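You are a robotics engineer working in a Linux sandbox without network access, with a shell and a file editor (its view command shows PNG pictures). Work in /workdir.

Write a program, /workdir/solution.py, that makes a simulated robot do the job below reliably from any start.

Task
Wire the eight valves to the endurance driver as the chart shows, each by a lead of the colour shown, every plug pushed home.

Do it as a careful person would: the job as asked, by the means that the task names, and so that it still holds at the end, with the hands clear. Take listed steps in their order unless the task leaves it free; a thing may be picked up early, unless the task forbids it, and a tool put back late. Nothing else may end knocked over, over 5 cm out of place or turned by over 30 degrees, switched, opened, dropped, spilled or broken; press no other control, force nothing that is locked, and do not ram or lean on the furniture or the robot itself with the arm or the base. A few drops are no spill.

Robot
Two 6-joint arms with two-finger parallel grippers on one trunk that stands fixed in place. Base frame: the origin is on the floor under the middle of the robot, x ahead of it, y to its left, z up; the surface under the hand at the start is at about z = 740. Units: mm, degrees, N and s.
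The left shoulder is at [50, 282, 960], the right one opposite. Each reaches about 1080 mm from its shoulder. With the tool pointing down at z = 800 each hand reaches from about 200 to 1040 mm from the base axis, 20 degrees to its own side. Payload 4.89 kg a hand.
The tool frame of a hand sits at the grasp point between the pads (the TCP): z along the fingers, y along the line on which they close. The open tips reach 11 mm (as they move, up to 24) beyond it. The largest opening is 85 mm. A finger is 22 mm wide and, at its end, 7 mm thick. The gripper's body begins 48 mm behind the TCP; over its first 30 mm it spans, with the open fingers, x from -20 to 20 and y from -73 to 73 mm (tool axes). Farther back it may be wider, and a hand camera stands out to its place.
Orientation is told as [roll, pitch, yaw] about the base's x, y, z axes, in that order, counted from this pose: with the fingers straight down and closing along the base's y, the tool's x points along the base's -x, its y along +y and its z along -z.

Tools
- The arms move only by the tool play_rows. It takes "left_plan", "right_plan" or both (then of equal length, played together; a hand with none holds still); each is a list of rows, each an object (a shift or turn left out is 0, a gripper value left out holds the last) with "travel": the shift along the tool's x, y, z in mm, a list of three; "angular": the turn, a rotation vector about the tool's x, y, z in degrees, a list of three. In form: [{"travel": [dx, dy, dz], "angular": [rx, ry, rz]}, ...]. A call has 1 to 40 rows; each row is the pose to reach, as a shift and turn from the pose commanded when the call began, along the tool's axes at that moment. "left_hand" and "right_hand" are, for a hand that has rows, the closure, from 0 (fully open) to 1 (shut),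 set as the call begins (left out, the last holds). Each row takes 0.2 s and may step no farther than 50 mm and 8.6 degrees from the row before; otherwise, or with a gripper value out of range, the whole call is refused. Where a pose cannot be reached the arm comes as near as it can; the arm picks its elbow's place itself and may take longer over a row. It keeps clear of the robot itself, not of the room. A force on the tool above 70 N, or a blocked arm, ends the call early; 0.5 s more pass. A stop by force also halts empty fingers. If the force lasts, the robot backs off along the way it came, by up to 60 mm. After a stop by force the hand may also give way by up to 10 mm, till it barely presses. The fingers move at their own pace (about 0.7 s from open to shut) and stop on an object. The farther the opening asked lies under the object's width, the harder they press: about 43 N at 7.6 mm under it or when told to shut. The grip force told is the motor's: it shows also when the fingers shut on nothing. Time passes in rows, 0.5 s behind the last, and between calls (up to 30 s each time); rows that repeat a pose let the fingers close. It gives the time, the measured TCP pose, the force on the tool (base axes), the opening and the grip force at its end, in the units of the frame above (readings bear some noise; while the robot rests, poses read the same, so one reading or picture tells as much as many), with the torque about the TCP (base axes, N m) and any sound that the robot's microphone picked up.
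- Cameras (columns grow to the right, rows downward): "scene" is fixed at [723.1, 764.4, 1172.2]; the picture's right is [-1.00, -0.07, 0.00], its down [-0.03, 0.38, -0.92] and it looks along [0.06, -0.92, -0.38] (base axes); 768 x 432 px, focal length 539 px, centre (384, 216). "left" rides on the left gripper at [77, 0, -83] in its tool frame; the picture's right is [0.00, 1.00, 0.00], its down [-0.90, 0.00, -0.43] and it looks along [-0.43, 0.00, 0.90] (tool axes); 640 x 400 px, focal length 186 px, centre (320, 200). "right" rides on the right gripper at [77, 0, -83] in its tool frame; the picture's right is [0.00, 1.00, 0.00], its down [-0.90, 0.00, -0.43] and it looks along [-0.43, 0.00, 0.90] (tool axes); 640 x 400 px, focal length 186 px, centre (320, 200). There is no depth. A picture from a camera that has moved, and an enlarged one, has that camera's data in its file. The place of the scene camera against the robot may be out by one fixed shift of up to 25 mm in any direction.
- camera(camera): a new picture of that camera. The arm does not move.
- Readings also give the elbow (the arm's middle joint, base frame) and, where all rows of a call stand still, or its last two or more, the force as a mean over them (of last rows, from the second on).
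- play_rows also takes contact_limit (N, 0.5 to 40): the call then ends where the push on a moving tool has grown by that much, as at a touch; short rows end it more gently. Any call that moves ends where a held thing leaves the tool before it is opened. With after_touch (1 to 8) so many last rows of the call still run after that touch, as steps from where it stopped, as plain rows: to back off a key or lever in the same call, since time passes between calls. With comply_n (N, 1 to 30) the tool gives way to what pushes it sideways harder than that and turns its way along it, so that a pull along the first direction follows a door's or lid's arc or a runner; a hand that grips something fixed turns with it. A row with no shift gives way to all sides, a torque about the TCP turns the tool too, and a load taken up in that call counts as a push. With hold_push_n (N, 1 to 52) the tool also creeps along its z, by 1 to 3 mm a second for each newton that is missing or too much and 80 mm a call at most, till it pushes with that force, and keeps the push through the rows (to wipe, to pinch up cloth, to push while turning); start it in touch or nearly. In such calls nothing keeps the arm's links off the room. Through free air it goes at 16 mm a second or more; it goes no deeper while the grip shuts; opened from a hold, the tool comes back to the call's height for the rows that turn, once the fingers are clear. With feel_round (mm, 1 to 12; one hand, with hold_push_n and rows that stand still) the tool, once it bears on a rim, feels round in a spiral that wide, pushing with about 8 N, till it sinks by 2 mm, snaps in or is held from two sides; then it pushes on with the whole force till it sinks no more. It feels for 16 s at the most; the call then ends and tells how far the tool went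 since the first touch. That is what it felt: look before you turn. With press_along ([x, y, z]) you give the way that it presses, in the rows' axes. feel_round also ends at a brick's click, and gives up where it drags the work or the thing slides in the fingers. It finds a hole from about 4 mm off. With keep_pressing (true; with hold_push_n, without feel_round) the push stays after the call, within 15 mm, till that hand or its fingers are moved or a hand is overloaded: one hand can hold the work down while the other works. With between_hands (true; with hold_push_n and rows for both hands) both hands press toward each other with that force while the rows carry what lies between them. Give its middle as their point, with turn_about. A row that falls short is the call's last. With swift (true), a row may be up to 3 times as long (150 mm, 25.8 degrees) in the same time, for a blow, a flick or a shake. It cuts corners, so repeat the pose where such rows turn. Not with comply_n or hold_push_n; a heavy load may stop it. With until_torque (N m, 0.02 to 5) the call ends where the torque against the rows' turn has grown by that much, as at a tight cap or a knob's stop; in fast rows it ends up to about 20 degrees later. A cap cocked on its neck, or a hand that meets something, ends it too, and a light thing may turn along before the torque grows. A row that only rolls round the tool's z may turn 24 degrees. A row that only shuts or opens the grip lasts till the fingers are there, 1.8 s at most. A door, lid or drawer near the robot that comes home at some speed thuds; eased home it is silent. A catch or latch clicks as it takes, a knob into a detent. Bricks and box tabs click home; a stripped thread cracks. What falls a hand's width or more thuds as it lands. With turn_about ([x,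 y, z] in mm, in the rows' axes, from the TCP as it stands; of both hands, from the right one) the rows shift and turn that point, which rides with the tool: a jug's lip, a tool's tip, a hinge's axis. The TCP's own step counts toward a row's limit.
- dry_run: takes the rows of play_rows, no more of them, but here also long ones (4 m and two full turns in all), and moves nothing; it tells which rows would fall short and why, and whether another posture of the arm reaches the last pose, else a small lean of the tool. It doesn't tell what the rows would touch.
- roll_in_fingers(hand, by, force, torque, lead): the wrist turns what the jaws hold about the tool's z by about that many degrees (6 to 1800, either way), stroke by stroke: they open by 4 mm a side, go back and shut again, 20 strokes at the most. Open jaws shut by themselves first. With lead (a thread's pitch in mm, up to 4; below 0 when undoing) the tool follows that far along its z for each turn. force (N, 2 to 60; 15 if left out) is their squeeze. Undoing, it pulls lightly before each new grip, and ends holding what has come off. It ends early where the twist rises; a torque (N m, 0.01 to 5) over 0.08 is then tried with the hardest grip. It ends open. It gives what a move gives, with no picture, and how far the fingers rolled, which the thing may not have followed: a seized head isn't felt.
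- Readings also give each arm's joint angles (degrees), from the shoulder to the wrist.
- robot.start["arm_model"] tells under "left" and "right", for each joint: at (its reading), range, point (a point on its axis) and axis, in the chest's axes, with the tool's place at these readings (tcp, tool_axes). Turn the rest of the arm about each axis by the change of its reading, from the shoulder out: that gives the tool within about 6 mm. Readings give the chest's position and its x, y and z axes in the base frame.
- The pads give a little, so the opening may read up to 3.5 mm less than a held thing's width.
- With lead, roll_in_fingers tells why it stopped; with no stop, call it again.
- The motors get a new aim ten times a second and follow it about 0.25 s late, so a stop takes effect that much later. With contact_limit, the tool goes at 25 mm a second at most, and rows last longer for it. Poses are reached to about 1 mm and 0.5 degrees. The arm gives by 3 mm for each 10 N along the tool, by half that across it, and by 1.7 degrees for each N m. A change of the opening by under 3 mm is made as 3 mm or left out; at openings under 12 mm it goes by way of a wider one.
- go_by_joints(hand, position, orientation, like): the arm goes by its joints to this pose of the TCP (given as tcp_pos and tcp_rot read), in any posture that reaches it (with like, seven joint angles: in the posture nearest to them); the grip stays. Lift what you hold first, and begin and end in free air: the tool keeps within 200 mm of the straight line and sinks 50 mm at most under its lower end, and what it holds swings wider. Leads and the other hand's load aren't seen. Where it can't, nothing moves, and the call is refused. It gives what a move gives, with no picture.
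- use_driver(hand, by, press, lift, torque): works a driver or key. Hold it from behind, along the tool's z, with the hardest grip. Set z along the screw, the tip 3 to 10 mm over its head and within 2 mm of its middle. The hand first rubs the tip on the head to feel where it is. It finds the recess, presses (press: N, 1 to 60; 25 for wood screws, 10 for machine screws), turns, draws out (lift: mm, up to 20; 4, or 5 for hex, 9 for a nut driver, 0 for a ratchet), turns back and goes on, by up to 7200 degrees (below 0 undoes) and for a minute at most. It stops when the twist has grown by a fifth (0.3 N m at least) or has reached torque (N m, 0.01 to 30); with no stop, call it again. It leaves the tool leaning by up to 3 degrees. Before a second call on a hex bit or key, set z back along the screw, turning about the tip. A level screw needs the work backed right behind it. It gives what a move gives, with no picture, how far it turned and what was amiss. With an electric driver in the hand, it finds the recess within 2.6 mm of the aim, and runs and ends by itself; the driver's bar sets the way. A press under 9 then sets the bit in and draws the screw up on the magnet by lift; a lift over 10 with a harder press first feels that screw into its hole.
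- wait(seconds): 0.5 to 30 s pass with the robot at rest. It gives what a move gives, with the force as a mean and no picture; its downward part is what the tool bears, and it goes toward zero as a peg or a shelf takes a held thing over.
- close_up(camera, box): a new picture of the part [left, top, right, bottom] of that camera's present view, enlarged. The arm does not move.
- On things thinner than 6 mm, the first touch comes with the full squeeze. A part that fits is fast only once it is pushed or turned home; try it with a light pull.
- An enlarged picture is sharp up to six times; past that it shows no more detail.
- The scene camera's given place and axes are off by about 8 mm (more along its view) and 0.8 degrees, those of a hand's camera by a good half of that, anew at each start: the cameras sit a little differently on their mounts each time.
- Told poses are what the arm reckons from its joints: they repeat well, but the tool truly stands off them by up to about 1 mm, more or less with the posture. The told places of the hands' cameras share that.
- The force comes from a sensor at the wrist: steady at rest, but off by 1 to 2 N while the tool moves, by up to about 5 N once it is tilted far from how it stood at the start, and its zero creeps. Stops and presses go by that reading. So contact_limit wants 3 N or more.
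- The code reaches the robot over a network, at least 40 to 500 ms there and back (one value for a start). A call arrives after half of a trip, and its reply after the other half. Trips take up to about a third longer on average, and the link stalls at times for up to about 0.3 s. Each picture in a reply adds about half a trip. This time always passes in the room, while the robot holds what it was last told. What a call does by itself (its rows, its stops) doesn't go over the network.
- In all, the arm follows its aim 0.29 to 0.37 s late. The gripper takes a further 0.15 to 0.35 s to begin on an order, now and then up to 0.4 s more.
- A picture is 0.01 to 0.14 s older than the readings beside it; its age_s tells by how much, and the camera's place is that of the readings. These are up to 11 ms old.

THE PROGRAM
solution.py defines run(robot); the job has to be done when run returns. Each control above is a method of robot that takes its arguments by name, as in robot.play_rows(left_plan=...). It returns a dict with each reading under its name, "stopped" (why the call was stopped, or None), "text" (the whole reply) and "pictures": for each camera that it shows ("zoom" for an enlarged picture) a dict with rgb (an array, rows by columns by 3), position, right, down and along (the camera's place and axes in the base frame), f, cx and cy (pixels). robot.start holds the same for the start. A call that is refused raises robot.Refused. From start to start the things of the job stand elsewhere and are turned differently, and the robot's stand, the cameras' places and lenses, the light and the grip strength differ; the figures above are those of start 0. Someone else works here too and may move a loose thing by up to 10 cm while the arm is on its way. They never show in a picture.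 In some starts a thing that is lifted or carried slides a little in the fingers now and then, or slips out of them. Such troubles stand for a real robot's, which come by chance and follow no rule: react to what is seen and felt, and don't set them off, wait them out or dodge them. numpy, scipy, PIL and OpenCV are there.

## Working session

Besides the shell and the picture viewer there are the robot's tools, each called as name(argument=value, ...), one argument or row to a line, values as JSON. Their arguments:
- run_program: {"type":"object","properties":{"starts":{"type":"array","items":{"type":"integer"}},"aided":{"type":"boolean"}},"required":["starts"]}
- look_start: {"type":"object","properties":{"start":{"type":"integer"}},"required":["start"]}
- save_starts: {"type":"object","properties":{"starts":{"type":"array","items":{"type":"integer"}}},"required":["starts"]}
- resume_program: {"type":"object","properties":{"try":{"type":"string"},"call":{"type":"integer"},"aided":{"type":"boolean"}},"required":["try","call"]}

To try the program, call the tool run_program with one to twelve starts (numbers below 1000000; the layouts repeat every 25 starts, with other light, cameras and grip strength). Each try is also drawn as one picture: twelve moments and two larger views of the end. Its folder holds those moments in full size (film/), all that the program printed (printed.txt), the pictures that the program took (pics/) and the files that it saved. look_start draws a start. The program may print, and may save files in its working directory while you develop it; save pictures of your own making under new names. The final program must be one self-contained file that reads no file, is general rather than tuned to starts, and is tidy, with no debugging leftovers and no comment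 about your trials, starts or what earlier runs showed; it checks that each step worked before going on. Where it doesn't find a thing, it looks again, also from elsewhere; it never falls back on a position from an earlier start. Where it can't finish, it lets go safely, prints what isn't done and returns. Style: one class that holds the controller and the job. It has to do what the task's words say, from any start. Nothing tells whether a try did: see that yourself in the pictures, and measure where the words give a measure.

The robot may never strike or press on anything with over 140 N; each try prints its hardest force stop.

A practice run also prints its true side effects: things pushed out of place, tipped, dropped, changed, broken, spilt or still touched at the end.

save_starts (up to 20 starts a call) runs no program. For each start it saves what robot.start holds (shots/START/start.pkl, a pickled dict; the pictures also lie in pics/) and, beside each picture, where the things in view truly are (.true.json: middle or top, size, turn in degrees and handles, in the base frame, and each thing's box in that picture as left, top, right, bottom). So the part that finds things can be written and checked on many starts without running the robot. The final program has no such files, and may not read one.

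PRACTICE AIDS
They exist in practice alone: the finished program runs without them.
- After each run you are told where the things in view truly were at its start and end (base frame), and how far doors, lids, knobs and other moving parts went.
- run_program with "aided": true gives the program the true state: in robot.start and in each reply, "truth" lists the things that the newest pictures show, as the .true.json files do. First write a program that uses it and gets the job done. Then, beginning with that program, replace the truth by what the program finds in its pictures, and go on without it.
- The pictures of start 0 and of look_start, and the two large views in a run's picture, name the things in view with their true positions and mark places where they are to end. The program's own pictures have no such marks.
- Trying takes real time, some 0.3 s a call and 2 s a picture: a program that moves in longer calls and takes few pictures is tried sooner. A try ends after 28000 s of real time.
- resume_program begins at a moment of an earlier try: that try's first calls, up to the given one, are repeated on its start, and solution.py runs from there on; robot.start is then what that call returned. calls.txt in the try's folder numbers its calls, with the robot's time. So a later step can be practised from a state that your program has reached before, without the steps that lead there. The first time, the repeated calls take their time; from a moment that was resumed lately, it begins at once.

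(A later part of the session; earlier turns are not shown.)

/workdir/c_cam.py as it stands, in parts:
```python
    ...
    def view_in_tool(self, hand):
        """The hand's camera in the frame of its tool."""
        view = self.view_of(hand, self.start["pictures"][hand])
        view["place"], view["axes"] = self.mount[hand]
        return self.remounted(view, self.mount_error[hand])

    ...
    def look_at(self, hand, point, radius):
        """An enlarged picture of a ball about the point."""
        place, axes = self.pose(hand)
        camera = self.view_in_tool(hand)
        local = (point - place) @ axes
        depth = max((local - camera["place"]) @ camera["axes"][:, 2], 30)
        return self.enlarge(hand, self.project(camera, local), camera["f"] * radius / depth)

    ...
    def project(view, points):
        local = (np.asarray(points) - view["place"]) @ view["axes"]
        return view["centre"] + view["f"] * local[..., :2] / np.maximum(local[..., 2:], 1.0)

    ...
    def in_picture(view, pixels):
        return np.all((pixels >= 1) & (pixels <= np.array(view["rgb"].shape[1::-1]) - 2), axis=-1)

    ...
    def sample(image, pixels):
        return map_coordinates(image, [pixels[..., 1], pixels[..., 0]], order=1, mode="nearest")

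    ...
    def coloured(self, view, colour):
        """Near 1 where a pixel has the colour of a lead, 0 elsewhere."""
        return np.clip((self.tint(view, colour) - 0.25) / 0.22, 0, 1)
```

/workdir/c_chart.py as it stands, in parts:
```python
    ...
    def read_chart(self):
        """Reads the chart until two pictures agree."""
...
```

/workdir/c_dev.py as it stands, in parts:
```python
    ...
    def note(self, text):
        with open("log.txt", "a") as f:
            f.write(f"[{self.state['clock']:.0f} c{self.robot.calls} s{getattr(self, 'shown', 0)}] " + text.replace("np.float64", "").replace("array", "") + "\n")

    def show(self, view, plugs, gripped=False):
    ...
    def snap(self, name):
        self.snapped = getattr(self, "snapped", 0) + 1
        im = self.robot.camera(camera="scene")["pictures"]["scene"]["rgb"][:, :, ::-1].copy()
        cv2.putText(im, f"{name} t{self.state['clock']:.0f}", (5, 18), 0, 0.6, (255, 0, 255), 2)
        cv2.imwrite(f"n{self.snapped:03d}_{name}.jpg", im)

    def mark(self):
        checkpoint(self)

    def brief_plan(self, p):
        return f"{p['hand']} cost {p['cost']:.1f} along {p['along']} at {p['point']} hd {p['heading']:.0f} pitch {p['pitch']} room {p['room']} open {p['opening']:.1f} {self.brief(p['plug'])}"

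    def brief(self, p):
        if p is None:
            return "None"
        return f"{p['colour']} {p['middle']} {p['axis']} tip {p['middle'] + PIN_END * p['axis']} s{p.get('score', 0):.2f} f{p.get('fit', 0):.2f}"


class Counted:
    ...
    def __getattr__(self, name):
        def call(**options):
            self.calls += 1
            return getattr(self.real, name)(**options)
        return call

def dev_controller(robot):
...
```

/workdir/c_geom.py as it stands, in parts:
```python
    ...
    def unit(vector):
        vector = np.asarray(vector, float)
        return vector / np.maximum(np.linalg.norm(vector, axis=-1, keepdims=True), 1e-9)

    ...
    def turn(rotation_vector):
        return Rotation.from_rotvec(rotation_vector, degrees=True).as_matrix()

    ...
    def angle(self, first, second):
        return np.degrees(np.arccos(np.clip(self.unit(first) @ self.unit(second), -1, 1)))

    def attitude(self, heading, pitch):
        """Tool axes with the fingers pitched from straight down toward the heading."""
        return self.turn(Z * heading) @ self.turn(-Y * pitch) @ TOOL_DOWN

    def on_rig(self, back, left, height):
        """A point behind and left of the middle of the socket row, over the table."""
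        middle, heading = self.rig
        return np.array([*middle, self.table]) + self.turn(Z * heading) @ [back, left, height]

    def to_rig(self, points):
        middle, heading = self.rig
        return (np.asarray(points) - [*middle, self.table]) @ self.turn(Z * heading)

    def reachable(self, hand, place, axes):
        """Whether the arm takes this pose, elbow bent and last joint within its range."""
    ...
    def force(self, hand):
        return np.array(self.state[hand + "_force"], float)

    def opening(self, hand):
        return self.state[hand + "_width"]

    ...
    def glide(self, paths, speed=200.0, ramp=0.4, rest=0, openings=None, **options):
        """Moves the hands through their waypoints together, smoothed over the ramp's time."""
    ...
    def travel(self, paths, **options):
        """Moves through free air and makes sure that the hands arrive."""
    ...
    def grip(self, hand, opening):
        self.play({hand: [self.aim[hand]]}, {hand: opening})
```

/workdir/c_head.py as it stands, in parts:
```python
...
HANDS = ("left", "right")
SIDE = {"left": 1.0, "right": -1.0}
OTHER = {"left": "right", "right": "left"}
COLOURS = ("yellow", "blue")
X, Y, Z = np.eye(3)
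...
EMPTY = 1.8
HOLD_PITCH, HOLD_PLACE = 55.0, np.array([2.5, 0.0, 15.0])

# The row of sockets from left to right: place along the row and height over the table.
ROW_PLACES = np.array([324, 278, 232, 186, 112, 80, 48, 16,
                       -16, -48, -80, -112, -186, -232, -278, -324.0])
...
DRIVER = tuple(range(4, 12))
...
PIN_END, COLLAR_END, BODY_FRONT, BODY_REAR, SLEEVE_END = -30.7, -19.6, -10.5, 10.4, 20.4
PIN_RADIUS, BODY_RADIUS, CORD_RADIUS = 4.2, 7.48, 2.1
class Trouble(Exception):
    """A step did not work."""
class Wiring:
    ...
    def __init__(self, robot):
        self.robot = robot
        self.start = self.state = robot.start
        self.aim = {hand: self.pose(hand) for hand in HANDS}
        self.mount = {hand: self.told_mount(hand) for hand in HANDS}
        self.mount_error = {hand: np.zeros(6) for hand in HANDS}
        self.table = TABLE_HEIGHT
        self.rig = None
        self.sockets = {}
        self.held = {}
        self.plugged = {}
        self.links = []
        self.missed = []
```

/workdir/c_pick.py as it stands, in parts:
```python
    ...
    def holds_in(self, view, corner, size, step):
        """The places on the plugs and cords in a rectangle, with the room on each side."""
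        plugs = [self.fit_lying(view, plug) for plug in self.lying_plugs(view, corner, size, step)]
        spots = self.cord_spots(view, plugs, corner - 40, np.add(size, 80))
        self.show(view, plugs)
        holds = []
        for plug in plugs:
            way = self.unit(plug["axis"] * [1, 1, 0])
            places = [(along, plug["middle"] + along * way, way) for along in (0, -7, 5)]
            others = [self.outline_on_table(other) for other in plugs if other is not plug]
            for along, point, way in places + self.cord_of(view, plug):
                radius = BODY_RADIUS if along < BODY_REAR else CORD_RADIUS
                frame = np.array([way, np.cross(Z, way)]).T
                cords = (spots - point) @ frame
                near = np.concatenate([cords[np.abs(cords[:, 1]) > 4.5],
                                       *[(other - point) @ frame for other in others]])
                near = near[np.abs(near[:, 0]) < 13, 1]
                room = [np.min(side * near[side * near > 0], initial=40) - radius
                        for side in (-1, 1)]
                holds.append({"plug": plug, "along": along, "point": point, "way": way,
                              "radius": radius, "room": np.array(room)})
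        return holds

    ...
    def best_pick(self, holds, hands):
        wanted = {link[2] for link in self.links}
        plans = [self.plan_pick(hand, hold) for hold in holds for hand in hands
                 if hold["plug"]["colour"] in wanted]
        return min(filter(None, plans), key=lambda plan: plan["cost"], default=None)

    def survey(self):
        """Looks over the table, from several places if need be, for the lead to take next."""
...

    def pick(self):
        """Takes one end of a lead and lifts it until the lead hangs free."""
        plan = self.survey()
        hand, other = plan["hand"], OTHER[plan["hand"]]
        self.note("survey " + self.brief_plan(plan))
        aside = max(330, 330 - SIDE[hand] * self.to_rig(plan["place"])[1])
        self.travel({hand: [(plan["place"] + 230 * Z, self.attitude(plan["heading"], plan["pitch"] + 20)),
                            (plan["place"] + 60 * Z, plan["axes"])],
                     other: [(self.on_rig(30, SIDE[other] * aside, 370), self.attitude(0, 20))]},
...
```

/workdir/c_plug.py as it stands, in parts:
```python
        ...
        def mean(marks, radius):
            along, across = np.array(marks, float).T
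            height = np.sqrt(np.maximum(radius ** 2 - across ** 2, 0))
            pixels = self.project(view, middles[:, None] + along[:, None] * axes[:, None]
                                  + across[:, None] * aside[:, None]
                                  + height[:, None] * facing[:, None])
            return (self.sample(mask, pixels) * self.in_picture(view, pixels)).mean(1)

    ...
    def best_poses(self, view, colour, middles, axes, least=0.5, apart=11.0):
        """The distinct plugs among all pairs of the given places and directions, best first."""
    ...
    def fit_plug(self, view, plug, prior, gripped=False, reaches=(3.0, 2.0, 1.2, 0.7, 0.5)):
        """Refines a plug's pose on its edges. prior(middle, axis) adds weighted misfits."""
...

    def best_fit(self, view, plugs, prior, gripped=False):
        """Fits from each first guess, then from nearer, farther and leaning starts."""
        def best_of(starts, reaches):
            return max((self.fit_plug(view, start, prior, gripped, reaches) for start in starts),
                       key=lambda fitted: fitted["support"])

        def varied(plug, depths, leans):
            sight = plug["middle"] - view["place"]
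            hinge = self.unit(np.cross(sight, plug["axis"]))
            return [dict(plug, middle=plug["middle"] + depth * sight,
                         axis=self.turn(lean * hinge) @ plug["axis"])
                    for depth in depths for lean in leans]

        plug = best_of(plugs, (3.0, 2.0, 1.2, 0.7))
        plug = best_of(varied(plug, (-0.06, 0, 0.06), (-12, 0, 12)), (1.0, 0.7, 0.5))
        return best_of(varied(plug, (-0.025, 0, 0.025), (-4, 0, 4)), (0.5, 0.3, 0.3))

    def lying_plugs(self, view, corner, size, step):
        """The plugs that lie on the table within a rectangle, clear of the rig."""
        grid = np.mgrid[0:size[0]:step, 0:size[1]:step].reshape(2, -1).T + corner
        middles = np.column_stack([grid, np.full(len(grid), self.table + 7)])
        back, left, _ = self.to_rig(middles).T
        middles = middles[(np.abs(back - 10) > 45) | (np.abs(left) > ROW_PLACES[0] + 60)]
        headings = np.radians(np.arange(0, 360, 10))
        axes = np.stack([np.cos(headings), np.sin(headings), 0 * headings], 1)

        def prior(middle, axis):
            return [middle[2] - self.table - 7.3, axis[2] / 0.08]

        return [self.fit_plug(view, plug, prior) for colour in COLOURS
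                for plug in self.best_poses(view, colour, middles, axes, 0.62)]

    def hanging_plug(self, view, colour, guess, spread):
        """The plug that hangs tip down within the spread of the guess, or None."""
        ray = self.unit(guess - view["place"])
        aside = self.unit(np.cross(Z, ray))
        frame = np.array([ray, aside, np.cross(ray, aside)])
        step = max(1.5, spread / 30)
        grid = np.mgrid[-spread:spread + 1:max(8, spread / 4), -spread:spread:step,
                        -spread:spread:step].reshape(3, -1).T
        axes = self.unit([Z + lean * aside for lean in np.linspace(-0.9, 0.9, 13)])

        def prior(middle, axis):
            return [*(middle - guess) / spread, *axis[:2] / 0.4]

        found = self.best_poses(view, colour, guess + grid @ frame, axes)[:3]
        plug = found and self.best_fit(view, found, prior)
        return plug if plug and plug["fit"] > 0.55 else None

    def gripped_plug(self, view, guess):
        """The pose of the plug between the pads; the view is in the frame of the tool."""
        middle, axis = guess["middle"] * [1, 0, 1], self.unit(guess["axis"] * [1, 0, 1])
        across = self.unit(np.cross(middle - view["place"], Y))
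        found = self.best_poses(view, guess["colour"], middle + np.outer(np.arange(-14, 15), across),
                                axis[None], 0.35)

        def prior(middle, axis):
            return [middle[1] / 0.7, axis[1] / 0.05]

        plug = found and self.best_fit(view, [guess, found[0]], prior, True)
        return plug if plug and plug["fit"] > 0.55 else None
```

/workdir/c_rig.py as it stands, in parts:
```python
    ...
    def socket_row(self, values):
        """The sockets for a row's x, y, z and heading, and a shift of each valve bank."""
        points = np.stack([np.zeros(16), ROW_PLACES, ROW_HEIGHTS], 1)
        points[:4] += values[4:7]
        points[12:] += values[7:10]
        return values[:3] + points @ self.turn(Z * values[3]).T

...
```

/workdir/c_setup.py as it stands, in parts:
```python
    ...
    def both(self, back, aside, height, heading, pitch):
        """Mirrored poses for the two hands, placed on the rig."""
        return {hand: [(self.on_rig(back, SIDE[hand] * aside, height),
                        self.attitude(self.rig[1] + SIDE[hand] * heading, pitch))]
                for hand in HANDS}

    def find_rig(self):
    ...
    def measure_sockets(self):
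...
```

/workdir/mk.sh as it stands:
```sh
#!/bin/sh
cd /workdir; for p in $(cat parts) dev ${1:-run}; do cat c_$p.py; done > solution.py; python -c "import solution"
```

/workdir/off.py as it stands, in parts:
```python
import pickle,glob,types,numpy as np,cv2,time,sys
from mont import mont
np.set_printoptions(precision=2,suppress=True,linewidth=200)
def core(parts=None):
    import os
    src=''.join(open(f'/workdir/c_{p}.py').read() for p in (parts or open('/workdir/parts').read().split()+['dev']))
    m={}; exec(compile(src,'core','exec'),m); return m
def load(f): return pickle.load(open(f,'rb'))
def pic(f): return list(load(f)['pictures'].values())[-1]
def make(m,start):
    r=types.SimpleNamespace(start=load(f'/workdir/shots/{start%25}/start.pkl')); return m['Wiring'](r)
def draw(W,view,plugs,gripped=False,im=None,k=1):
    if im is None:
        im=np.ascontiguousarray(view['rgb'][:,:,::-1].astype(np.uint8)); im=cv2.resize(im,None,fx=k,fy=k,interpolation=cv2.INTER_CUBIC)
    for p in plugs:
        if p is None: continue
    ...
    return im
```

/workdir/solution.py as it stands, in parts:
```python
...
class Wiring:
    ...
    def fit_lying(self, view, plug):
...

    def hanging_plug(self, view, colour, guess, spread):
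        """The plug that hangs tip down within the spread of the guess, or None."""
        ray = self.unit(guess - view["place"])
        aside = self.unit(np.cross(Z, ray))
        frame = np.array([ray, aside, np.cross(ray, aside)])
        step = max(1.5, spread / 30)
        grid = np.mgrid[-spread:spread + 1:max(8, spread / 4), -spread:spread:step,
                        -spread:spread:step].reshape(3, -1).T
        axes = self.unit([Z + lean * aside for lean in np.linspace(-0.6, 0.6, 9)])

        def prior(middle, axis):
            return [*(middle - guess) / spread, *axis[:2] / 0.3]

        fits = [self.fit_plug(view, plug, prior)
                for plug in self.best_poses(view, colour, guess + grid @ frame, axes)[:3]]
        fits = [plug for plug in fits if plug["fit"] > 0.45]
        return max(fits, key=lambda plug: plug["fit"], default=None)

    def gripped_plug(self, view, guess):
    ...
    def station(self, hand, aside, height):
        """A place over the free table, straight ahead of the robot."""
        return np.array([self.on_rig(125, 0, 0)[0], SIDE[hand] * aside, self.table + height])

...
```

View /workdir/v/a.jpg

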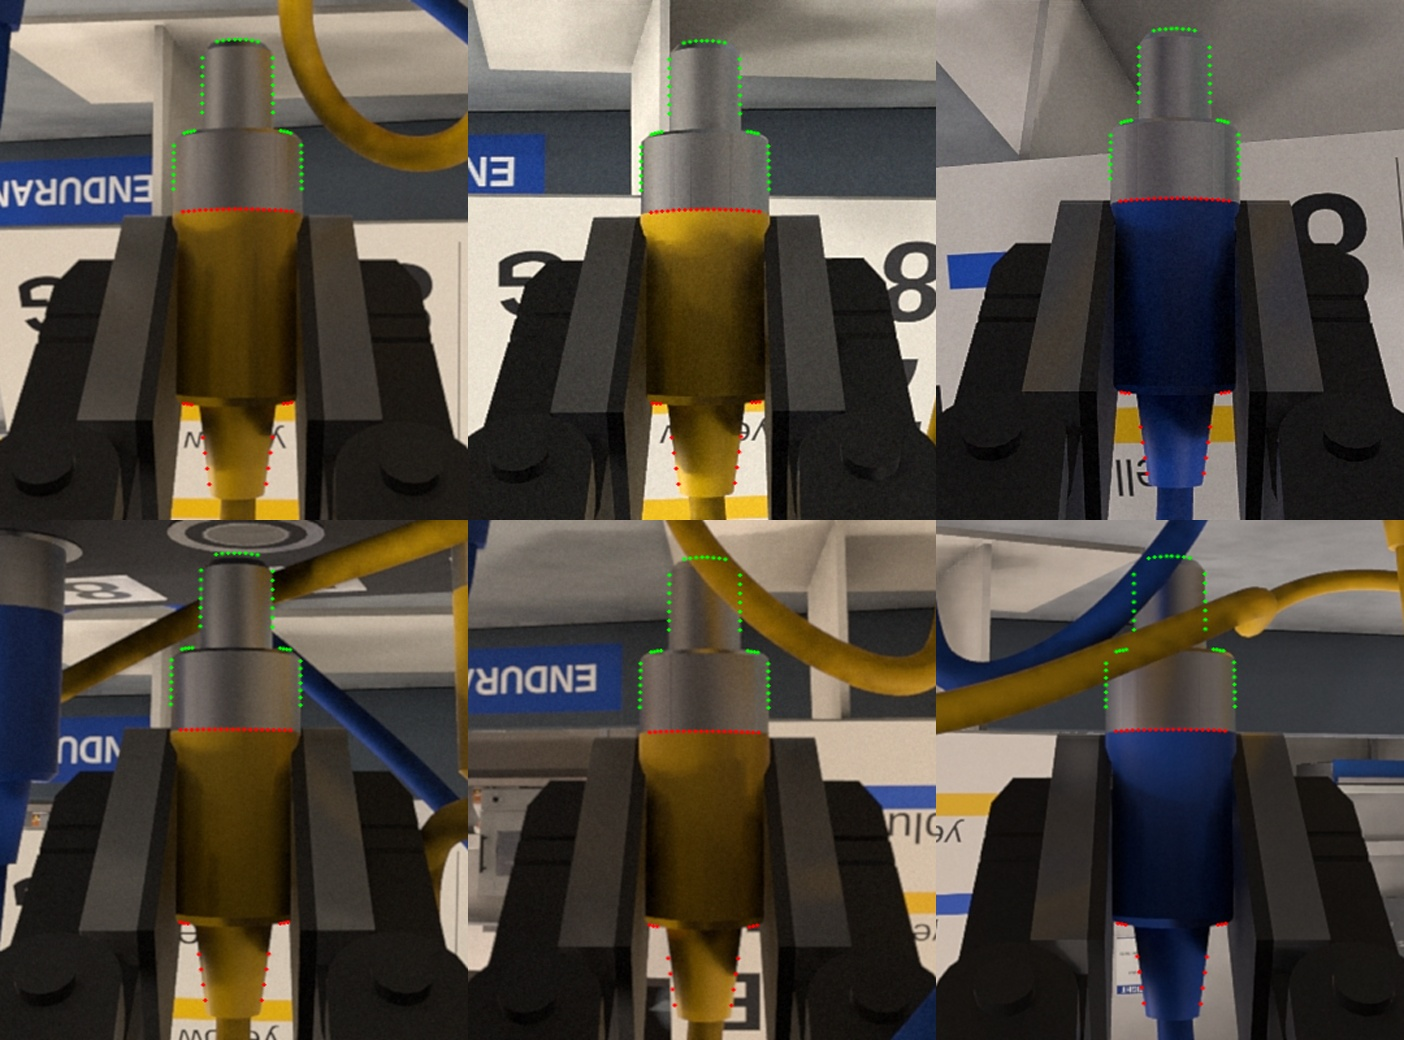

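```bash
cd /workdir && mkdir -p old3 && cp c_*.py old3/ && python - <<'EOF'
s=open('c_plug.py').read()
a=s.index('    def best_fit(self')
b=s.index('    def lying_plugs(self')
s=s[:a]+s[b:]
s=s.replace('''        found = self.best_poses(view, colour, guess + grid @ frame, axes)[:3]
        plug = found and self.best_fit(view, found, prior)
        return plug if plug and plug["fit"] > 0.55 else None
''','''        fits = [self.fit_plug(view, plug, prior)
                for plug in self.best_poses(view, colour, guess + grid @ frame, axes)[:3]]
        return max((plug for plug in fits if plug["fit"] > 0.6),
                   key=lambda plug: plug["fit"], default=None)
''')
a=s.index('    def gripped_plug(self')
s=s[:a]+'''    def gripped_plug(self, view, guess):
        """The pose of the plug between the pads; the view is in the frame of the tool."""
        middle, axis = guess["middle"] * [1, 0, 1], self.unit(guess["axis"] * [1, 0, 1])
        sight = self.unit(middle - view["place"])
        shifts = np.outer(np.arange(-14, 15), self.unit(np.cross(sight, Y)))
        found = self.best_poses(view, guess["colour"], middle + shifts, axis[None], 0.35)
        if not found:
            return None

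        def prior(middle, axis):
            return [middle[1] / 0.7, axis[1] / 0.05]

        def varied(plug, lean, depth):
            return [dict(plug, axis=self.turn(Y * i * lean) @ plug["axis"],
                         middle=plug["middle"] + j * depth * sight)
                    for i in (-1, 0, 1) for j in (-1, 0, 1)]

        def best_of(starts, reaches):
            return max((self.fit_plug(view, start, prior, True, reaches) for start in starts),
                       key=lambda fitted: fitted["support"])

        plug = best_of(varied(found[0], 12, 7)[::2], (3.0, 2.0, 1.2, 0.7))
        plug = best_of([plug, guess, *varied(found[0], 8, 4)], (0.7, 0.5, 0.3))
        plug = best_of([guess, *varied(plug, 4, 3)], (0.5, 0.3, 0.3))
        return plug if plug["fit"] > 0.55 else None

    def seated_share(self, view, socket):
        """How much of a seated plug's body shows in colour, the lowest part counting alone too."""
        facing = self.unit((view["place"] - socket) * [1, 1, 0])
        round_it = BODY_RADIUS * self.turn(np.outer(np.linspace(-45, 45, 5), Z)) @ facing
        heights = np.array([-8.5, -7, -5.5, -2, 2, 6]) - COLLAR_END
        pixels = self.project(view, socket + heights[:, None, None] * Z + round_it)
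        paint = np.maximum(*[self.sample(self.coloured(view, colour), pixels)
                             for colour in COLOURS]) * self.in_picture(view, pixels)
        return min(paint[:3].mean(), paint.mean())

'''
open('c_plug.py','w').write(s)

s=open('c_pick.py').read()
s=s.replace('''        plugs = [self.fit_lying(view, plug) for plug in self.lying_plugs(view, corner, size, step)]
''','''        plugs = [plug for plug in self.lying_plugs(view, corner, size, step) if plug["fit"] > 0.35]
''')
a=s.index('    def pick(self):')
s=s[:a]+'''    def hover(self, plan):
        """Looks at the planned hold from close by and plans the grip anew."""
        hand, other = plan["hand"], OTHER[plan["hand"]]
        self.note("survey " + self.brief_plan(plan))
        aside = max(330, 330 - SIDE[hand] * self.to_rig(plan["place"])[1])
        above = plan["place"] + 230 * Z, self.attitude(plan["heading"], plan["pitch"] + 20)
        clear = self.on_rig(30, SIDE[other] * aside, 370), self.attitude(0, 20)
        self.travel({hand: [above, (plan["place"] + 60 * Z, plan["axes"])], other: [clear]},
                    openings={hand: 60}, rest=1)
        middle = (plan["point"] + plan["plug"]["middle"]) / 2
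        holds = self.holds_in(self.look_at(hand, middle, 75), middle[:2] - 70, [140, 140], 2.0)
        plan = self.best_pick([hold for hold in holds
                               if np.linalg.norm(hold["point"] - plan["point"]) < 25], [hand])
        if plan is None:
            raise Trouble("the lead is no longer there")
        self.note("hover " + self.brief_plan(plan))
        return plan

    def grasp(self, plan):
        hand, place, axes, width = plan["hand"], plan["place"], plan["axes"], 2 * plan["radius"]
        self.travel({hand: [(place + 45 * Z, axes)]}, openings={hand: plan["opening"]}, rest=2)
        self.travel({hand: [(place + 18 * Z, axes)]}, speed=70)
        self.glide({hand: [(place, axes)]}, speed=25, ramp=0.2, contact_limit=8)
        self.note(f"down {self.pose(hand)[0] - place} {self.state['stopped']}")
        if self.pose(hand)[0][2] > place[2] + 3:
            raise Trouble("a finger landed on something")
        self.grip(hand, 0)
        self.note(f"width {self.opening(hand)}")
        if not max(EMPTY, width - 4) < self.opening(hand) < width + 1.5:
            self.grip(hand, plan["opening"] + 2)
            raise Trouble("the fingers did not close on the lead alone")
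        self.held[hand] = {"colour": plan["plug"]["colour"], "along": plan["along"],
                           "middle": (plan["point"] - place) @ axes, "axis": plan["way"] @ axes,
                           "ready": False}

    def pick(self):
        """Takes one end of a lead, chooses a link of its colour and lifts it until it hangs."""
        plan = self.survey()
        try:
            plan = self.hover(plan)
            self.grasp(plan)
        except Trouble:
            self.missed.append(plan["point"])
            raise
        self.missed = []
        colours = [colour for _, _, colour in self.links]
        self.links.insert(0, self.links.pop(colours.index(plan["plug"]["colour"])))
        high = plan["place"] + 400 * Z, self.attitude(plan["heading"], plan["pitch"] + 45)
        self.travel({plan["hand"]: [(plan["place"] + 100 * Z, plan["axes"]), high]},
                    speed=120, ramp=1.2)
        self.snap("lifted")

'''
open('c_pick.py','w').write(s)

s=open('c_head.py').read()
s=s.replace("HOLD_PITCH, HOLD_PLACE = 55.0, np.array([2.5, 0.0, 15.0])\n",'''
# A plug is held tip down at this place and along this axis of the tool, pitched by HOLD_PITCH.
HOLD_PITCH, HOLD_PLACE = 55.0, np.array([5.0, 0.0, 15.5])
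HOLD_AXIS = -np.array([np.sin(np.radians(HOLD_PITCH)), 0, np.cos(np.radians(HOLD_PITCH))])
CATCH_HEIGHT, CARRY_LEAN = 300.0, 30.0
''')
s=s.replace('''        self.plugged = {}
        self.links = []
        self.missed = []
''','''        self.plugged = set()
        self.links, self.wired = [], []
        self.inspected = True
        self.missed = []
        self.setbacks = 0
''')
open('c_head.py','w').write(s)
EOF
cat > c_job.py <<'EOF'
    # Handing over

    @staticmethod
    def ideal_hold(colour=None):
        return {"colour": colour, "middle": HOLD_PLACE, "axis": HOLD_AXIS, "along": 0,
                "ready": False}

    def holding_pose(self, heading, middle, axis, plug):
        """The tool's pose that puts a plug held thus at the middle and along the axis."""
        axes = self.attitude(heading, HOLD_PITCH)
        axes = Rotation.align_vectors([axis], [axes @ plug["axis"]])[0].as_matrix() @ axes
        return middle - axes @ plug["middle"], axes

    def station(self, hand, aside, height):
        """A place over the free table, straight ahead of the robot."""
        return np.array([self.on_rig(135, 0, 0)[0], SIDE[hand] * aside, self.table + height])

    def offering(self, hand):
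        """The tool's axes for hanging the lead; an upright plug leans toward the other hand.

        A cord that falls to that side is not twisted when the plugs stand side by side.
        """
        plug, heading = self.held[hand], -SIDE[hand] * 25
        tail = plug["axis"]
        if self.angle(tail, HOLD_AXIS) < 20:
            return self.holding_pose(heading, Z, Z + 0.1 * X - 0.4 * SIDE[hand] * Y, plug)[1]
        pitch = 60 if tail[0] > 0 else np.degrees(np.arctan2(tail[2], -tail[0])) + 72
        return self.attitude(heading, np.clip(pitch, 55, 75))

    def hanging_offset(self, hand):
        """Where the free plug hangs from the offering hand."""
        plug, axes = self.held[hand], self.offering(hand)
        tail = axes @ plug["axis"]
        return (axes @ plug["middle"] + 45 * self.unit(tail * [1, 1, 0])
                - (333 - 45 * tail[2] - plug["along"]) * Z)

    def hang_from(self, hand):
        """Lets the lead hang from this hand alone."""
        other, place = OTHER[hand], self.aim[hand][0]
        offset, axes = self.hanging_offset(hand), self.offering(hand)
        middle = self.station(hand, 0, CATCH_HEIGHT) + max(0, offset[0]) * X
        high = middle - offset
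        if other not in self.held:
            self.travel({hand: [(place + max(0, high[2] - 150 - place[2]) * Z, axes), (high, axes)]},
                        speed=120, ramp=1.2)
            return
        if place[2] < self.aim[other][0][2] + 200:
            low = self.holding_pose(-SIDE[other] * 25, middle + 10 * Z, Z, self.held[other])
            self.travel({hand: [(self.station(hand, 105, 440), axes), (high, axes)],
                         other: [(self.station(other, 105, 440), self.offering(other)), low]},
                        speed=120)
        del self.held[other]
        self.grip(other, 70)

    def sight_hanging(self, hand, plug, spreads):
        for spread in spreads:
            view = self.look_at(hand, plug["middle"], spread + 30)
            found = self.hanging_plug(view, plug["colour"], plug["middle"], spread)
            self.show(view, [found])
            self.note(f"hanging {self.brief(found)}")
            if found:
                return found
        raise Trouble("the hanging plug is not in sight")

    def await_rest(self, hand, plug, spreads, calm):
        """Watches the hanging plug until it swings by less than calm."""
        for _ in range(8):
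            seen = [self.sight_hanging(hand, plug, spreads) for _ in range(3)]
            plug = dict(plug, middle=np.mean([one["middle"] for one in seen], 0),
                        axis=self.unit(np.mean([one["axis"] for one in seen], 0)))
            swing = np.ptp([one["middle"] for one in seen], axis=0).max()
            if swing < calm:
                break
            self.state = self.robot.wait(seconds=float(np.clip(2.5 * np.log(swing / 2), 1, 8)))
        return plug

    def catch(self, hand):
        """Takes the plug that hangs from the other hand."""
        other, heading = OTHER[hand], -SIDE[hand] * (25, 25, 50, 5)[self.setbacks % 4]
        hold = self.ideal_hold(self.held[other]["colour"])
        plug = dict(hold, middle=self.aim[other][0] + self.hanging_offset(other), axis=Z)
        ahead = self.turn(Z * heading) @ X

        def before(distance, lean):
            slant = np.cross(Z, plug["axis"])
            axis = self.turn(self.unit(slant) * min(lean, self.angle(Z, plug["axis"]))) @ Z
            return {hand: [self.holding_pose(heading, plug["middle"] - distance * ahead, axis, hold)]}

        self.travel(before(130, 0), openings={hand: 70}, rest=1)
        plug = self.await_rest(hand, plug, (80, 80, 130, 130), 25)
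        self.travel(before(55, 15), rest=1)
        plug = self.await_rest(hand, plug, (35, 60, 60), 4)
        self.travel(before(0, 32), speed=100, rest=1)
        expected, plug = plug["middle"], self.sight_hanging(hand, plug, (15, 35))
        if np.linalg.norm(plug["middle"] - expected) > 3:
            self.travel(before(0, 32), speed=50, rest=1)
        self.grip(hand, 0)
        if self.opening(hand) < EMPTY:
            raise Trouble("the fingers missed the hanging plug")
        self.held[hand] = hold
        self.measure_held(hand)

    def measure_held(self, hand):
        """Measures how the plug sits between the pads; it must sit well enough to go home."""
        plug = self.held[hand]
        plug["ready"] = False
        place, axes = self.pose(hand)
        camera = self.view_in_tool(hand)
        for radius in (30, 42):
            view = self.look_at(hand, place + axes @ (plug["middle"] - 5 * plug["axis"]), radius)
            view.update(place=camera["place"], axes=camera["axes"])
            found = self.gripped_plug(view, plug)
            self.show(view, [found], True)
            self.note(f"held {hand} {self.brief(found)} width {self.opening(hand)}")
            if (found and 12 < self.opening(hand) < 16.5
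                    and np.linalg.norm(found["middle"] - HOLD_PLACE) < 7
                    and self.angle(found["axis"], self.turn(-6 * Y) @ HOLD_AXIS) < 18):
                plug.update(middle=found["middle"], axis=found["axis"], ready=True)
                return
        raise Trouble("the plug sits badly in the fingers")

    # Plugging in

    def seat_pose(self, hand, socket, back, left, height, lean=0.0, swivel=0.0):
        """The pose that holds the face of the plug's collar so far from the socket."""
        frame = self.turn(Z * self.rig[1])
        middle = self.sockets[hand][socket] + frame @ [back, left, height - COLLAR_END]
        heading = self.rig[1] - SIDE[hand] * 15 * (socket in DRIVER) + swivel
        return self.holding_pose(heading, middle, frame @ self.turn(Y * lean) @ Z,
                                 self.held.get(hand, self.ideal_hold()))

    def push(self, hand, socket, back, left, swivel):
        """Pushes the plug down and tries it with a light pull; tells whether it is home."""
        def pose(height):
            return self.seat_pose(hand, socket, back, left, height, swivel=swivel)

        def press(height):
            self.glide({hand: [pose(height)]}, speed=15, ramp=0.2)
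            self.note(f"push {socket} {back} {left} {height:.1f}: off {self.pose(hand)[0] - home} F {self.force(hand) - zero} {'snap' in self.state['text']}")
            return self.pose(hand)[0][2] - home[2]

        self.travel({hand: [pose(13.5)]}, speed=50, rest=1)
        zero, home = self.force(hand), self.seat_pose(hand, socket, 0, 0, 0, swivel=swivel)[0]
        for height in (3, -7, -11):
            short = press(height)
            if "snap" in self.state["text"] and short < 2.5:
                offset = self.pose(hand)[0] - home
                if press(short + 1.5) < short + 1.1:
                    self.sockets[hand] += 0.4 * np.clip(offset, -1.5, 1.5)
                    return True
                break
            if short > 8.7 or self.force(hand)[2] - zero[2] > 26 or self.state["stopped"]:
                break
        self.travel({hand: [pose(16)]}, speed=30, ramp=0.2)
        return False

    def sweep(self, hand, socket, swivel):
        """Comes down anew and brushes any cord off the socket with the plug's pin."""
        self.travel({hand: [self.seat_pose(hand, socket, back, 0, height, swivel=swivel)
                            for back, height in ((0, 60), (-12, 60), (-12, 12.8))]}, speed=60)
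        self.travel({hand: [self.seat_pose(hand, socket, 8, 0, 12.8, swivel=swivel)]},
                    speed=30, ramp=0.2)

    def plug_in(self, hand, socket):
        self.travel({hand: [self.seat_pose(hand, socket, 0, 0, 55)]}, speed=80)
        self.show(self.look_at(hand, self.sockets[hand][socket], 45), [])
        self.measure_held(hand)
        turned = 0
        for back, left, swivel in ((0, 0, 0), (-1.5, 0, 0), (1.5, 0, 0), (0, 0, 15), (0, 1.5, 15),
                                   (0, -1.5, 15), (0, 0, -15), (-3, 0, -15), (3, 0, -15)):
            if swivel != turned:
                self.sweep(hand, socket, swivel)
                turned = swivel
            if self.push(hand, socket, back, left, swivel):
                self.plugged.add(socket)
                del self.held[hand]
                self.grip(hand, 23)
                self.withdraw(hand)
                return
            self.measure_held(hand)
        self.held[hand]["ready"] = False
        raise Trouble("the plug does not go home")

    def withdraw(self, hand):
        """Draws the open fingers back from a seated plug and moves the hand out of the way."""
        place, axes = self.aim[hand]
        clear = place - 140 * axes[:, 2]
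        self.travel({hand: [(clear, axes)]}, speed=100)
        self.travel({hand: [(clear + 60 * SIDE[hand] * Y + 60 * Z, axes),
                            (clear + 120 * SIDE[hand] * Y + 170 * Z, axes)]})

    def plug_valve(self, hand, link):
        """Brings both ends down leaning back, so that the cord falls behind the sockets."""
        other, (channel, valve, _) = OTHER[hand], link
        self.travel({one: [self.holding_pose(-SIDE[one] * 15, self.station(one, 105, 370),
                                             self.turn(Y * CARRY_LEAN) @ Z, self.held[one])]
                     for one in HANDS}, speed=120)
        for one in HANDS:
            self.measure_held(one)
        self.snap("carry")
        aside = ROW_PLACES[valve] - ROW_PLACES[channel] + SIDE[other] * 180
        self.travel({hand: [self.seat_pose(hand, valve, 60, 0, 150, CARRY_LEAN),
                            self.seat_pose(hand, valve, 30, 0, 95)],
                     other: [self.seat_pose(other, channel, 110, aside, height, CARRY_LEAN)
                             for height in (165, 120)]}, speed=120)
        self.plug_in(hand, valve)

    def plug_driver(self, hand, link):
        self.travel({hand: [self.seat_pose(hand, link[0], 60, 0, 95, CARRY_LEAN / 2)]}, speed=100)
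        self.plug_in(hand, link[0])

    def unplug(self, hand, socket, colour):
        """Takes a seated end out again, so that the lead's other end can be caught anew."""
        other = OTHER[hand]
        if other in self.held:
            self.raise_held(170)
            place = self.sockets[hand][socket] + [110, SIDE[other] * 180, 135]
            self.travel({other: [(place, self.aim[other][1])]}, speed=100)
        else:
            self.stand_aside(other, self.sockets[hand][socket])
        place, axes = self.seat_pose(hand, socket, 0, 0, 0)
        clear = place - 120 * axes[:, 2]
        self.travel({hand: [(clear + 150 * Z, axes), (clear, axes)]}, openings={hand: 24})
        self.travel({hand: [(place - 25 * axes[:, 2], axes)]}, speed=100)
        if not self.glide({hand: [(place, axes)]}, speed=25, ramp=0.2, contact_limit=10):
            raise Trouble("the fingers do not get round the seated plug")
        self.grip(hand, 0)
        if self.opening(hand) > 16.5:
            self.grip(hand, 24)
            raise Trouble("the fingers did not close on the plug alone")
        self.plugged.remove(socket)
        if self.opening(hand) < 12:
            self.grip(hand, 24)
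            raise Trouble("the seated plug is gone")
        self.held[hand] = dict(self.ideal_hold(colour), ready=True)
        self.travel({hand: [(place + 25 * Z, axes)]}, speed=15, ramp=0.2)
        self.raise_held(250 if other in self.held else 430)
        self.snap("unplugged")

    def inspect(self):
        """Looks whether all plugs still sit; a link with a loose end is opened again."""
        doubtful = set(self.plugged)
        for back, aside, height, pitch in ((-110, 170, 290, 40), (-150, 120, 230, 55),
                                           (-80, 240, 250, 35)):
            self.travel(self.both(back, aside, height, 0, pitch), rest=1)
            for hand in HANDS:
                view = self.look_at(hand, self.on_rig(0, SIDE[hand] * 170, 75), 130)
                self.show(view, [])
                self.note("seated " + str({socket: round(float(self.seated_share(view, self.sockets[hand][socket])), 2) for socket in sorted(doubtful) if SIDE[hand] * ROW_PLACES[socket] > 0}))
                doubtful -= {socket for socket in doubtful
                             if self.seated_share(view, self.sockets[hand][socket]) > 0.7}
            if not doubtful:
                break
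        self.plugged -= doubtful
        self.inspected = True
        self.snap("done")
        loose = [link for link in self.wired if doubtful & set(link[:2])]
        if loose:
            self.links = sorted(loose, key=lambda link: doubtful >= set(link[:2])) + self.links
            self.wired = [link for link in self.wired if link not in loose]
            raise Trouble("a plug has come out")

    # Recovering

    def retreat(self, hand):
        """Takes an empty hand that is down at the work away along its fingers, then up."""
        place, axes = self.aim[hand]
        if place[2] < self.table + 220:
            heading = np.degrees(np.arctan2(-axes[0, 1], axes[1, 1]))
            clear = place - 130 * axes[:, 2] if axes[2, 2] > -0.85 else place + 90 * Z
            self.glide({hand: [(clear, axes)]}, speed=100)
            self.travel({hand: [(np.array([*clear[:2], self.table + 290]),
                                 self.attitude(heading, 35))]})

    def stand_aside(self, hand, point):
        """Moves an empty hand well to its own side of the point."""
        aside = max(300, 330 + SIDE[hand] * self.to_rig(point)[1])
        self.travel({hand: [(self.on_rig(-40, SIDE[hand] * aside, 330), self.attitude(0, 35))]})

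    def raise_held(self, height):
        """Takes the holding hands up together; stops if the lead has caught on something."""
        lift = max(self.table + height - self.aim[hand][0][2] for hand in self.held)
        if lift > 10:
            self.travel({hand: [(self.aim[hand][0] + lift * Z, self.aim[hand][1])]
                         for hand in self.held}, speed=25, contact_limit=25)

    def set_down(self):
        """Lays the held lead on the free table and lets go of it."""
        if len(self.held) == 2:
            self.hang_from(max(HANDS, key=lambda hand: self.aim[hand][0][2]))
        for hand in list(self.held):
            tethered = self.plugged & set(self.links[0][:2])
            left = self.to_rig(self.aim[hand][0])[1]
            self.stand_aside(OTHER[hand], self.aim[hand][0])
            over = self.on_rig(110 if tethered else 170, left, 190 if tethered else 330)
            down = self.on_rig(130 if tethered else 170, left + SIDE[hand] * 150 * (not tethered), 50)
            self.travel({hand: [(over, self.attitude(0, 35)), (down, self.attitude(0, 5))]},
                        speed=100)
            del self.held[hand]
            self.grip(hand, 50)
            self.retreat(hand)

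    def regroup(self):
        """After a setback: notes what each hand still holds and takes the hands off the work."""
        self.state = self.robot.wait(seconds=1.5)
        self.aim = {hand: self.pose(hand) for hand in HANDS}
        held, self.held = self.held, {}
        for hand, plug in held.items():
            self.grip(hand, 0)
            plug["ready"] &= self.opening(hand) > 12
        self.held = {hand: plug for hand, plug in held.items() if self.opening(hand) > EMPTY}
        self.note(f"regroup {[self.opening(hand) for hand in HANDS]} {list(self.held)}")
        empty = [hand for hand in HANDS if hand not in self.held]
        for hand in empty:
            self.retreat(hand)
        if self.held and not self.plugged & set(self.links[0][:2]):
            for hand in empty:
                self.stand_aside(hand, self.aim[OTHER[hand]][0])
            self.raise_held(430 if empty else 200)

    # The whole job

    def step(self):
        """Does the next stage of the first open link."""
        link = channel, valve, colour = self.links[0]
        outer, inner = HANDS if valve < channel else HANDS[::-1]
        ready = [hand for hand in self.held if self.held[hand]["ready"]]
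        self.note(f"STEP {link} held {list(self.held)} ready {ready} plugged {sorted(self.plugged)}")
        if {channel, valve} <= self.plugged:
            self.wired.append(self.links.pop(0))
            self.inspected = False
        elif valve in self.plugged and inner in ready:
            self.plug_driver(inner, link)
        elif valve in self.plugged:
            self.unplug(outer, valve, colour)
        elif channel in self.plugged:
            self.unplug(inner, channel, colour)
        elif len(ready) == 2:
            self.plug_valve(outer, link)
        elif self.held:
            holder = max(ready or self.held, key=lambda hand: self.aim[hand][0][2])
            self.hang_from(holder)
            self.catch(OTHER[holder])
        else:
            self.pick()

    def wire_all(self):
        """Works through the links. A lead that keeps causing setbacks is laid down and taken anew."""
        total, shaken = 0, False
        while (self.links or not self.inspected) and total < 24:
            try:
                if shaken:
                    self.regroup()
                    if self.setbacks % 5 == 0:
                        self.set_down()
                    shaken = False
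                self.mark()
                if self.inspected:
                    self.step()
                else:
                    self.inspect()
                    self.setbacks = 0
            except (Trouble, self.robot.Refused) as trouble:
                self.note(f"TROUBLE {trouble} {[self.opening(hand) for hand in HANDS]}")
                self.snap("trouble")
                total, self.setbacks, shaken = total + 1, self.setbacks + 1, True

EOF
python - <<'EOF'
s=open('/workdir/c_dev.py').read()
s=s.replace('''            return getattr(self.real, name)(**options)
''','''            reply = getattr(self.real, name)(**options)
            heard = [l for l in str(reply.get("text", "")).split("\\n") if "heard" in l and l != "heard: snap"]
            if heard:
                open("log.txt", "a").write(f"[{reply.get('clock', 0):.0f} c{self.calls} s0] SOUND {heard}\\n")
            return reply
''')
open('/workdir/c_dev.py','w').write(s)
EOF
cat > c_run.py <<'EOF'


def run(robot):
    W = dev_controller(robot)
    if not W.links and not W.wired:
        W.find_rig()
        W.measure_sockets()
        W.read_chart()
    W.wire_all()
    print("left", W.links, "troubles", open("log.txt").read().count("TROUBLE"))
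EOF
./mk.sh; python t17.py 012 "[2.5,0,15]"; cat > t14.py <<'EOF'
from off import *
m=core(); W=make(m,0); W.rig=(np.array([710.,0]),0.); Z,X,Y=m['Z'],m['X'],m['Y']
print(m['HOLD_AXIS'], Z@W.attitude(0,55), W.turn(-6*Y)@m['HOLD_AXIS'], Z@W.attitude(0,49))
for hand in ('left','right'):
  for name,pl in (('ideal',W.ideal_hold()),('ideal-24',dict(W.ideal_hold(),axis=W.turn(-24*Y)@m['HOLD_AXIS'])),('ideal-19',dict(W.ideal_hold(),axis=W.turn(-19*Y)@m['HOLD_AXIS'])),('ideal+12',dict(W.ideal_hold(),axis=W.turn(12*Y)@m['HOLD_AXIS'])),('pick',dict(middle=np.array([0,0,17.]),axis=np.array([-1.,0,0]),along=0)),('pick-15',dict(middle=np.array([0,0,17.]),axis=np.array([-.97,0,-.26]),along=0)),('pick-20',dict(middle=np.array([0,0,17.]),axis=np.array([-.94,0,-.34]),along=0)),('rev',dict(middle=np.array([0,0,17.]),axis=np.array([1.,0,0]),along=0))):
    W.held[hand]=pl
    off,ax=W.hanging_offset(hand),W.offering(hand)
    mid=W.station(hand,0,300)+max(0,off[0])*X; hi=mid-off
    c=W.holding_pose(-m['SIDE'][hand]*15,W.station(hand,105,370),W.turn(Y*30)@Z,pl)
    print(hand,name,hi,ax[:,2],max([u for u in range(-100,300,10) if W.reachable(hand,hi+u*Z,ax)],default=None),'carry',max([u for u in range(-300,300,10) if W.reachable(hand,c[0]+u*Z,c[1])],default=None))
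EOF
python t14.py
```

```text
_start0 48 False old [ 4.27 -0.56 11.34] 1.18 new [ 2.88 -0.9  14.77] 1.35 0.97 diff 1.1 change 0.1
_start0 49 False old [ 2.96 -0.91 14.77] 1.49 new [ 2.96 -0.91 14.77] 1.49 0.95 diff 0.0 change 0.8
_start0 187 False old [ 7.24 -0.5   8.65] 0.99 new [ 3.59 -0.19 15.87] 1.19 0.9 diff 4.9 change 0.1
_start0 194 False old [ 2.01 -0.83 14.92] 1.47 new [ 2.01 -0.83 14.92] 1.47 0.97 diff 0.0 change 0.9
_start0 203 False old [ 3.89 -0.12 14.38] 1.33 new [ 3.89 -0.11 14.38] 1.35 0.91 diff 0.0 change 2.1
_start0 204 False old [ 3.25 -0.15 14.92] 1.4 new [ 3.25 -0.15 14.91] 1.4 1.0 diff 0.0 change 2.2
_start1 123 False old [ 1.69 -1.7  15.19] 1.5 new [ 1.69 -1.7  15.19] 1.5 1.0 diff 0.0 change 1.0
_start2 159 False old [ 5.39  1.01 15.57] 1.47 new [ 5.39  1.01 15.57] 1.47 0.99 diff 0.0 change 2.2
_start2 187 False old [ 2.94  1.14 13.75] 1.21 new [ 2.95  1.14 13.75] 1.21 0.83 diff 0.0 change 1.0
_start3 87 False old [ 4.01  0.29 13.54] 1.11 new [ 4.09  0.3  13.42] 1.12 0.79 diff 0.1 change 0.3
runs/012_start3 145 None 0.8974358974358975
_start3 156 False old [-1.5  -1.09 16.76] 1.21 new [-1.53 -1.03 16.81] 1.21 0.79 diff 0.0 change 0.3
_start5 82 True old [ 24.45  -0.53 -19.34] 1.2 new [ 24.46  -0.52 -19.34] 1.2 0.71 diff 0.0 change 0.0
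_start6 88 True old [ 5.34  0.26 11.08] 0.91 new [ 3.    0.44 15.87] 1.09 0.87 diff 3.3 change 0.0
_start6 89 False old [ 3.65  0.52 15.37] 1.47 new [ 3.63  0.52 15.42] 1.47 0.96 diff 0.0 change 2.5
_start6 163 False old [ 3.42  0.21 14.13] 1.12 new [ 3.42  0.21 14.13] 1.12 0.73 diff 0.0 change 0.6
309 [[0.   0.   0.8 ]
 [0.   0.   0.9 ]
 [0.   0.07 0.97]
 [0.01 0.18 0.99]
 [0.03 0.29 1.  ]
 [4.86 2.51 1.  ]]
[-0.82 -0.   -0.57] [-0.82  0.   -0.57] [-0.75  0.   -0.66] [-0.75  0.   -0.66]
left ideal [ 845.     42.55 1345.76] [ 0.68 -0.1  -0.73] 0 carry 150
left ideal-24 [ 876.88  -14.86 1344.88] [ 0.74 -0.35 -0.57] 10 carry -70
left ideal-19 [ 845.     39.61 1346.84] [ 0.46  0.1  -0.88] None carry -10
left ideal+12 [ 845.     44.68 1344.32] [ 0.77 -0.23 -0.59] 70 carry 240
left pick [ 845.     25.85 1335.46] [ 0.86 -0.4  -0.31] 170 carry 290
left pick-15 [ 845.     48.94 1339.48] [ 0.82 -0.31 -0.49] 120 carry 290
left pick-20 [ 845.     48.08 1340.78] [ 0.79 -0.26 -0.55] 100 carry 260
left rev [ 872.44  -12.8  1420.47] [ 0.78 -0.37 -0.5 ] -30 carry None
right ideal [ 845.    -42.55 1345.76] [ 0.68  0.1  -0.73] 0 carry 150
right ideal-24 [ 876.88   14.86 1344.88] [ 0.74  0.35 -0.57] 10 carry -70
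right ideal-19 [ 845.    -39.61 1346.84] [ 0.46 -0.1  -0.88] None carry -10
right ideal+12 [ 845.    -44.68 1344.32] [ 0.77  0.23 -0.59] 70 carry 240
right pick [ 845.    -25.85 1335.46] [ 0.86  0.4  -0.31] 170 carry 290
right pick-15 [ 845.    -48.94 1339.48] [ 0.82  0.31 -0.49] 120 carry 290
right pick-20 [ 845.    -48.08 1340.78] [ 0.79  0.26 -0.55] 100 carry 260
right rev [ 872.44   12.8  1420.47] [ 0.78  0.37 -0.5 ] -30 carry None
```

```bash
cd /workdir && python - <<'EOF'
s=open('c_job.py').read()
a=s.index('    def offering(self'); b=s.index('    def hanging_offset(self')
s=s[:a]+'''    def offering(self, hand):
        """The tool's axes with which the cord leaves the held plug upward, toward the other hand.

        A cord that falls to that side is not twisted once the plugs stand side by side.
        """
        tail = self.held[hand]["axis"]
        pitch = 60 if tail[0] > 0 else 72 + 0.6 * np.degrees(np.arctan2(tail[2], -tail[0]))
        return (self.turn(X * SIDE[hand] * 20)
                @ self.attitude(-SIDE[hand] * 25, np.clip(pitch, 45, 75)))

'''+s[b:]
s=s.replace('''        middle = self.station(hand, 0, CATCH_HEIGHT) + max(0, offset[0]) * X
        high = middle - offset
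''','''        high = self.station(hand, abs(offset[1]), CATCH_HEIGHT - offset[2])
        high = next((high - drop * Z for drop in range(0, 100, 10)
                     if self.reachable(hand, high - drop * Z, axes)), high - 100 * Z)
''')
s=s.replace("middle + 10 * Z, Z, self.held[other])","high + offset + 10 * Z, Z, self.held[other])")
s=s.replace("self.on_rig(135, 0, 0)","self.on_rig(125, 0, 0)")
s=s.replace('''        self.travel({one: [self.holding_pose(-SIDE[one] * 15, self.station(one, 105, 370),
                                             self.turn(Y * CARRY_LEAN) @ Z, self.held[one])]
                     for one in HANDS}, speed=120)
''','''        self.travel({one: [(self.station(one, 105, 380),
                            self.attitude(-SIDE[one] * 15, HOLD_PITCH - CARRY_LEAN))]
                     for one in HANDS}, speed=120)
''')
open('c_job.py','w').write(s)
s=open('t14.py').read()
s=s.replace("mid=W.station(hand,0,300)+max(0,off[0])*X; hi=mid-off","hi=W.station(hand,abs(off[1]),300-off[2])").replace("c=W.holding_pose(-m['SIDE'][hand]*15,W.station(hand,105,370),W.turn(Y*30)@Z,pl)","W.sockets[hand]=W.socket_row(np.array([710,0,740,0]+[0]*6)); c=W.seat_pose(hand,7,110,0,165,30)").replace("hi,ax[:,2]","hi,hi+off,ax@pl['axis']").replace("('left','right')","('left',)")
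open('t14.py','w').write(s)
EOF
./mk.sh; python t14.py
```

```text
[-0.82 -0.   -0.57] [-0.82  0.   -0.57] [-0.75  0.   -0.66] [-0.75  0.   -0.66]
left ideal [ 835.     43.22 1345.37] [ 850.67    0.   1040.  ] [ 0.06 -0.37  0.93] 20 carry 260
left ideal-24 [ 835.     30.94 1345.09] [ 811.09    0.   1040.  ] [-0.22 -0.24  0.95] -20 carry 40
left ideal-19 [ 835.     38.01 1344.91] [ 821.15    0.   1040.  ] [-0.14 -0.28  0.95] -20 carry 100
left ideal+12 [ 835.     42.44 1345.4 ] [ 859.33    0.   1040.  ] [ 0.14 -0.4   0.91] 70 carry 290
left pick [ 835.     42.78 1342.07] [ 873.51    0.   1040.  ] [ 0.28 -0.45  0.85] 140 carry 290
left pick-15 [ 835.     44.39 1342.26] [ 867.25    0.   1040.  ] [ 0.19 -0.42  0.89] 100 carry 290
left pick-20 [ 835.     44.88 1342.61] [ 864.68    0.   1040.  ] [ 0.16 -0.41  0.9 ] 80 carry 290
left rev [ 835.     30.25 1416.48] [ 817.95   60.49 1040.  ] [-0.45  0.49 -0.74] 0 carry None
```

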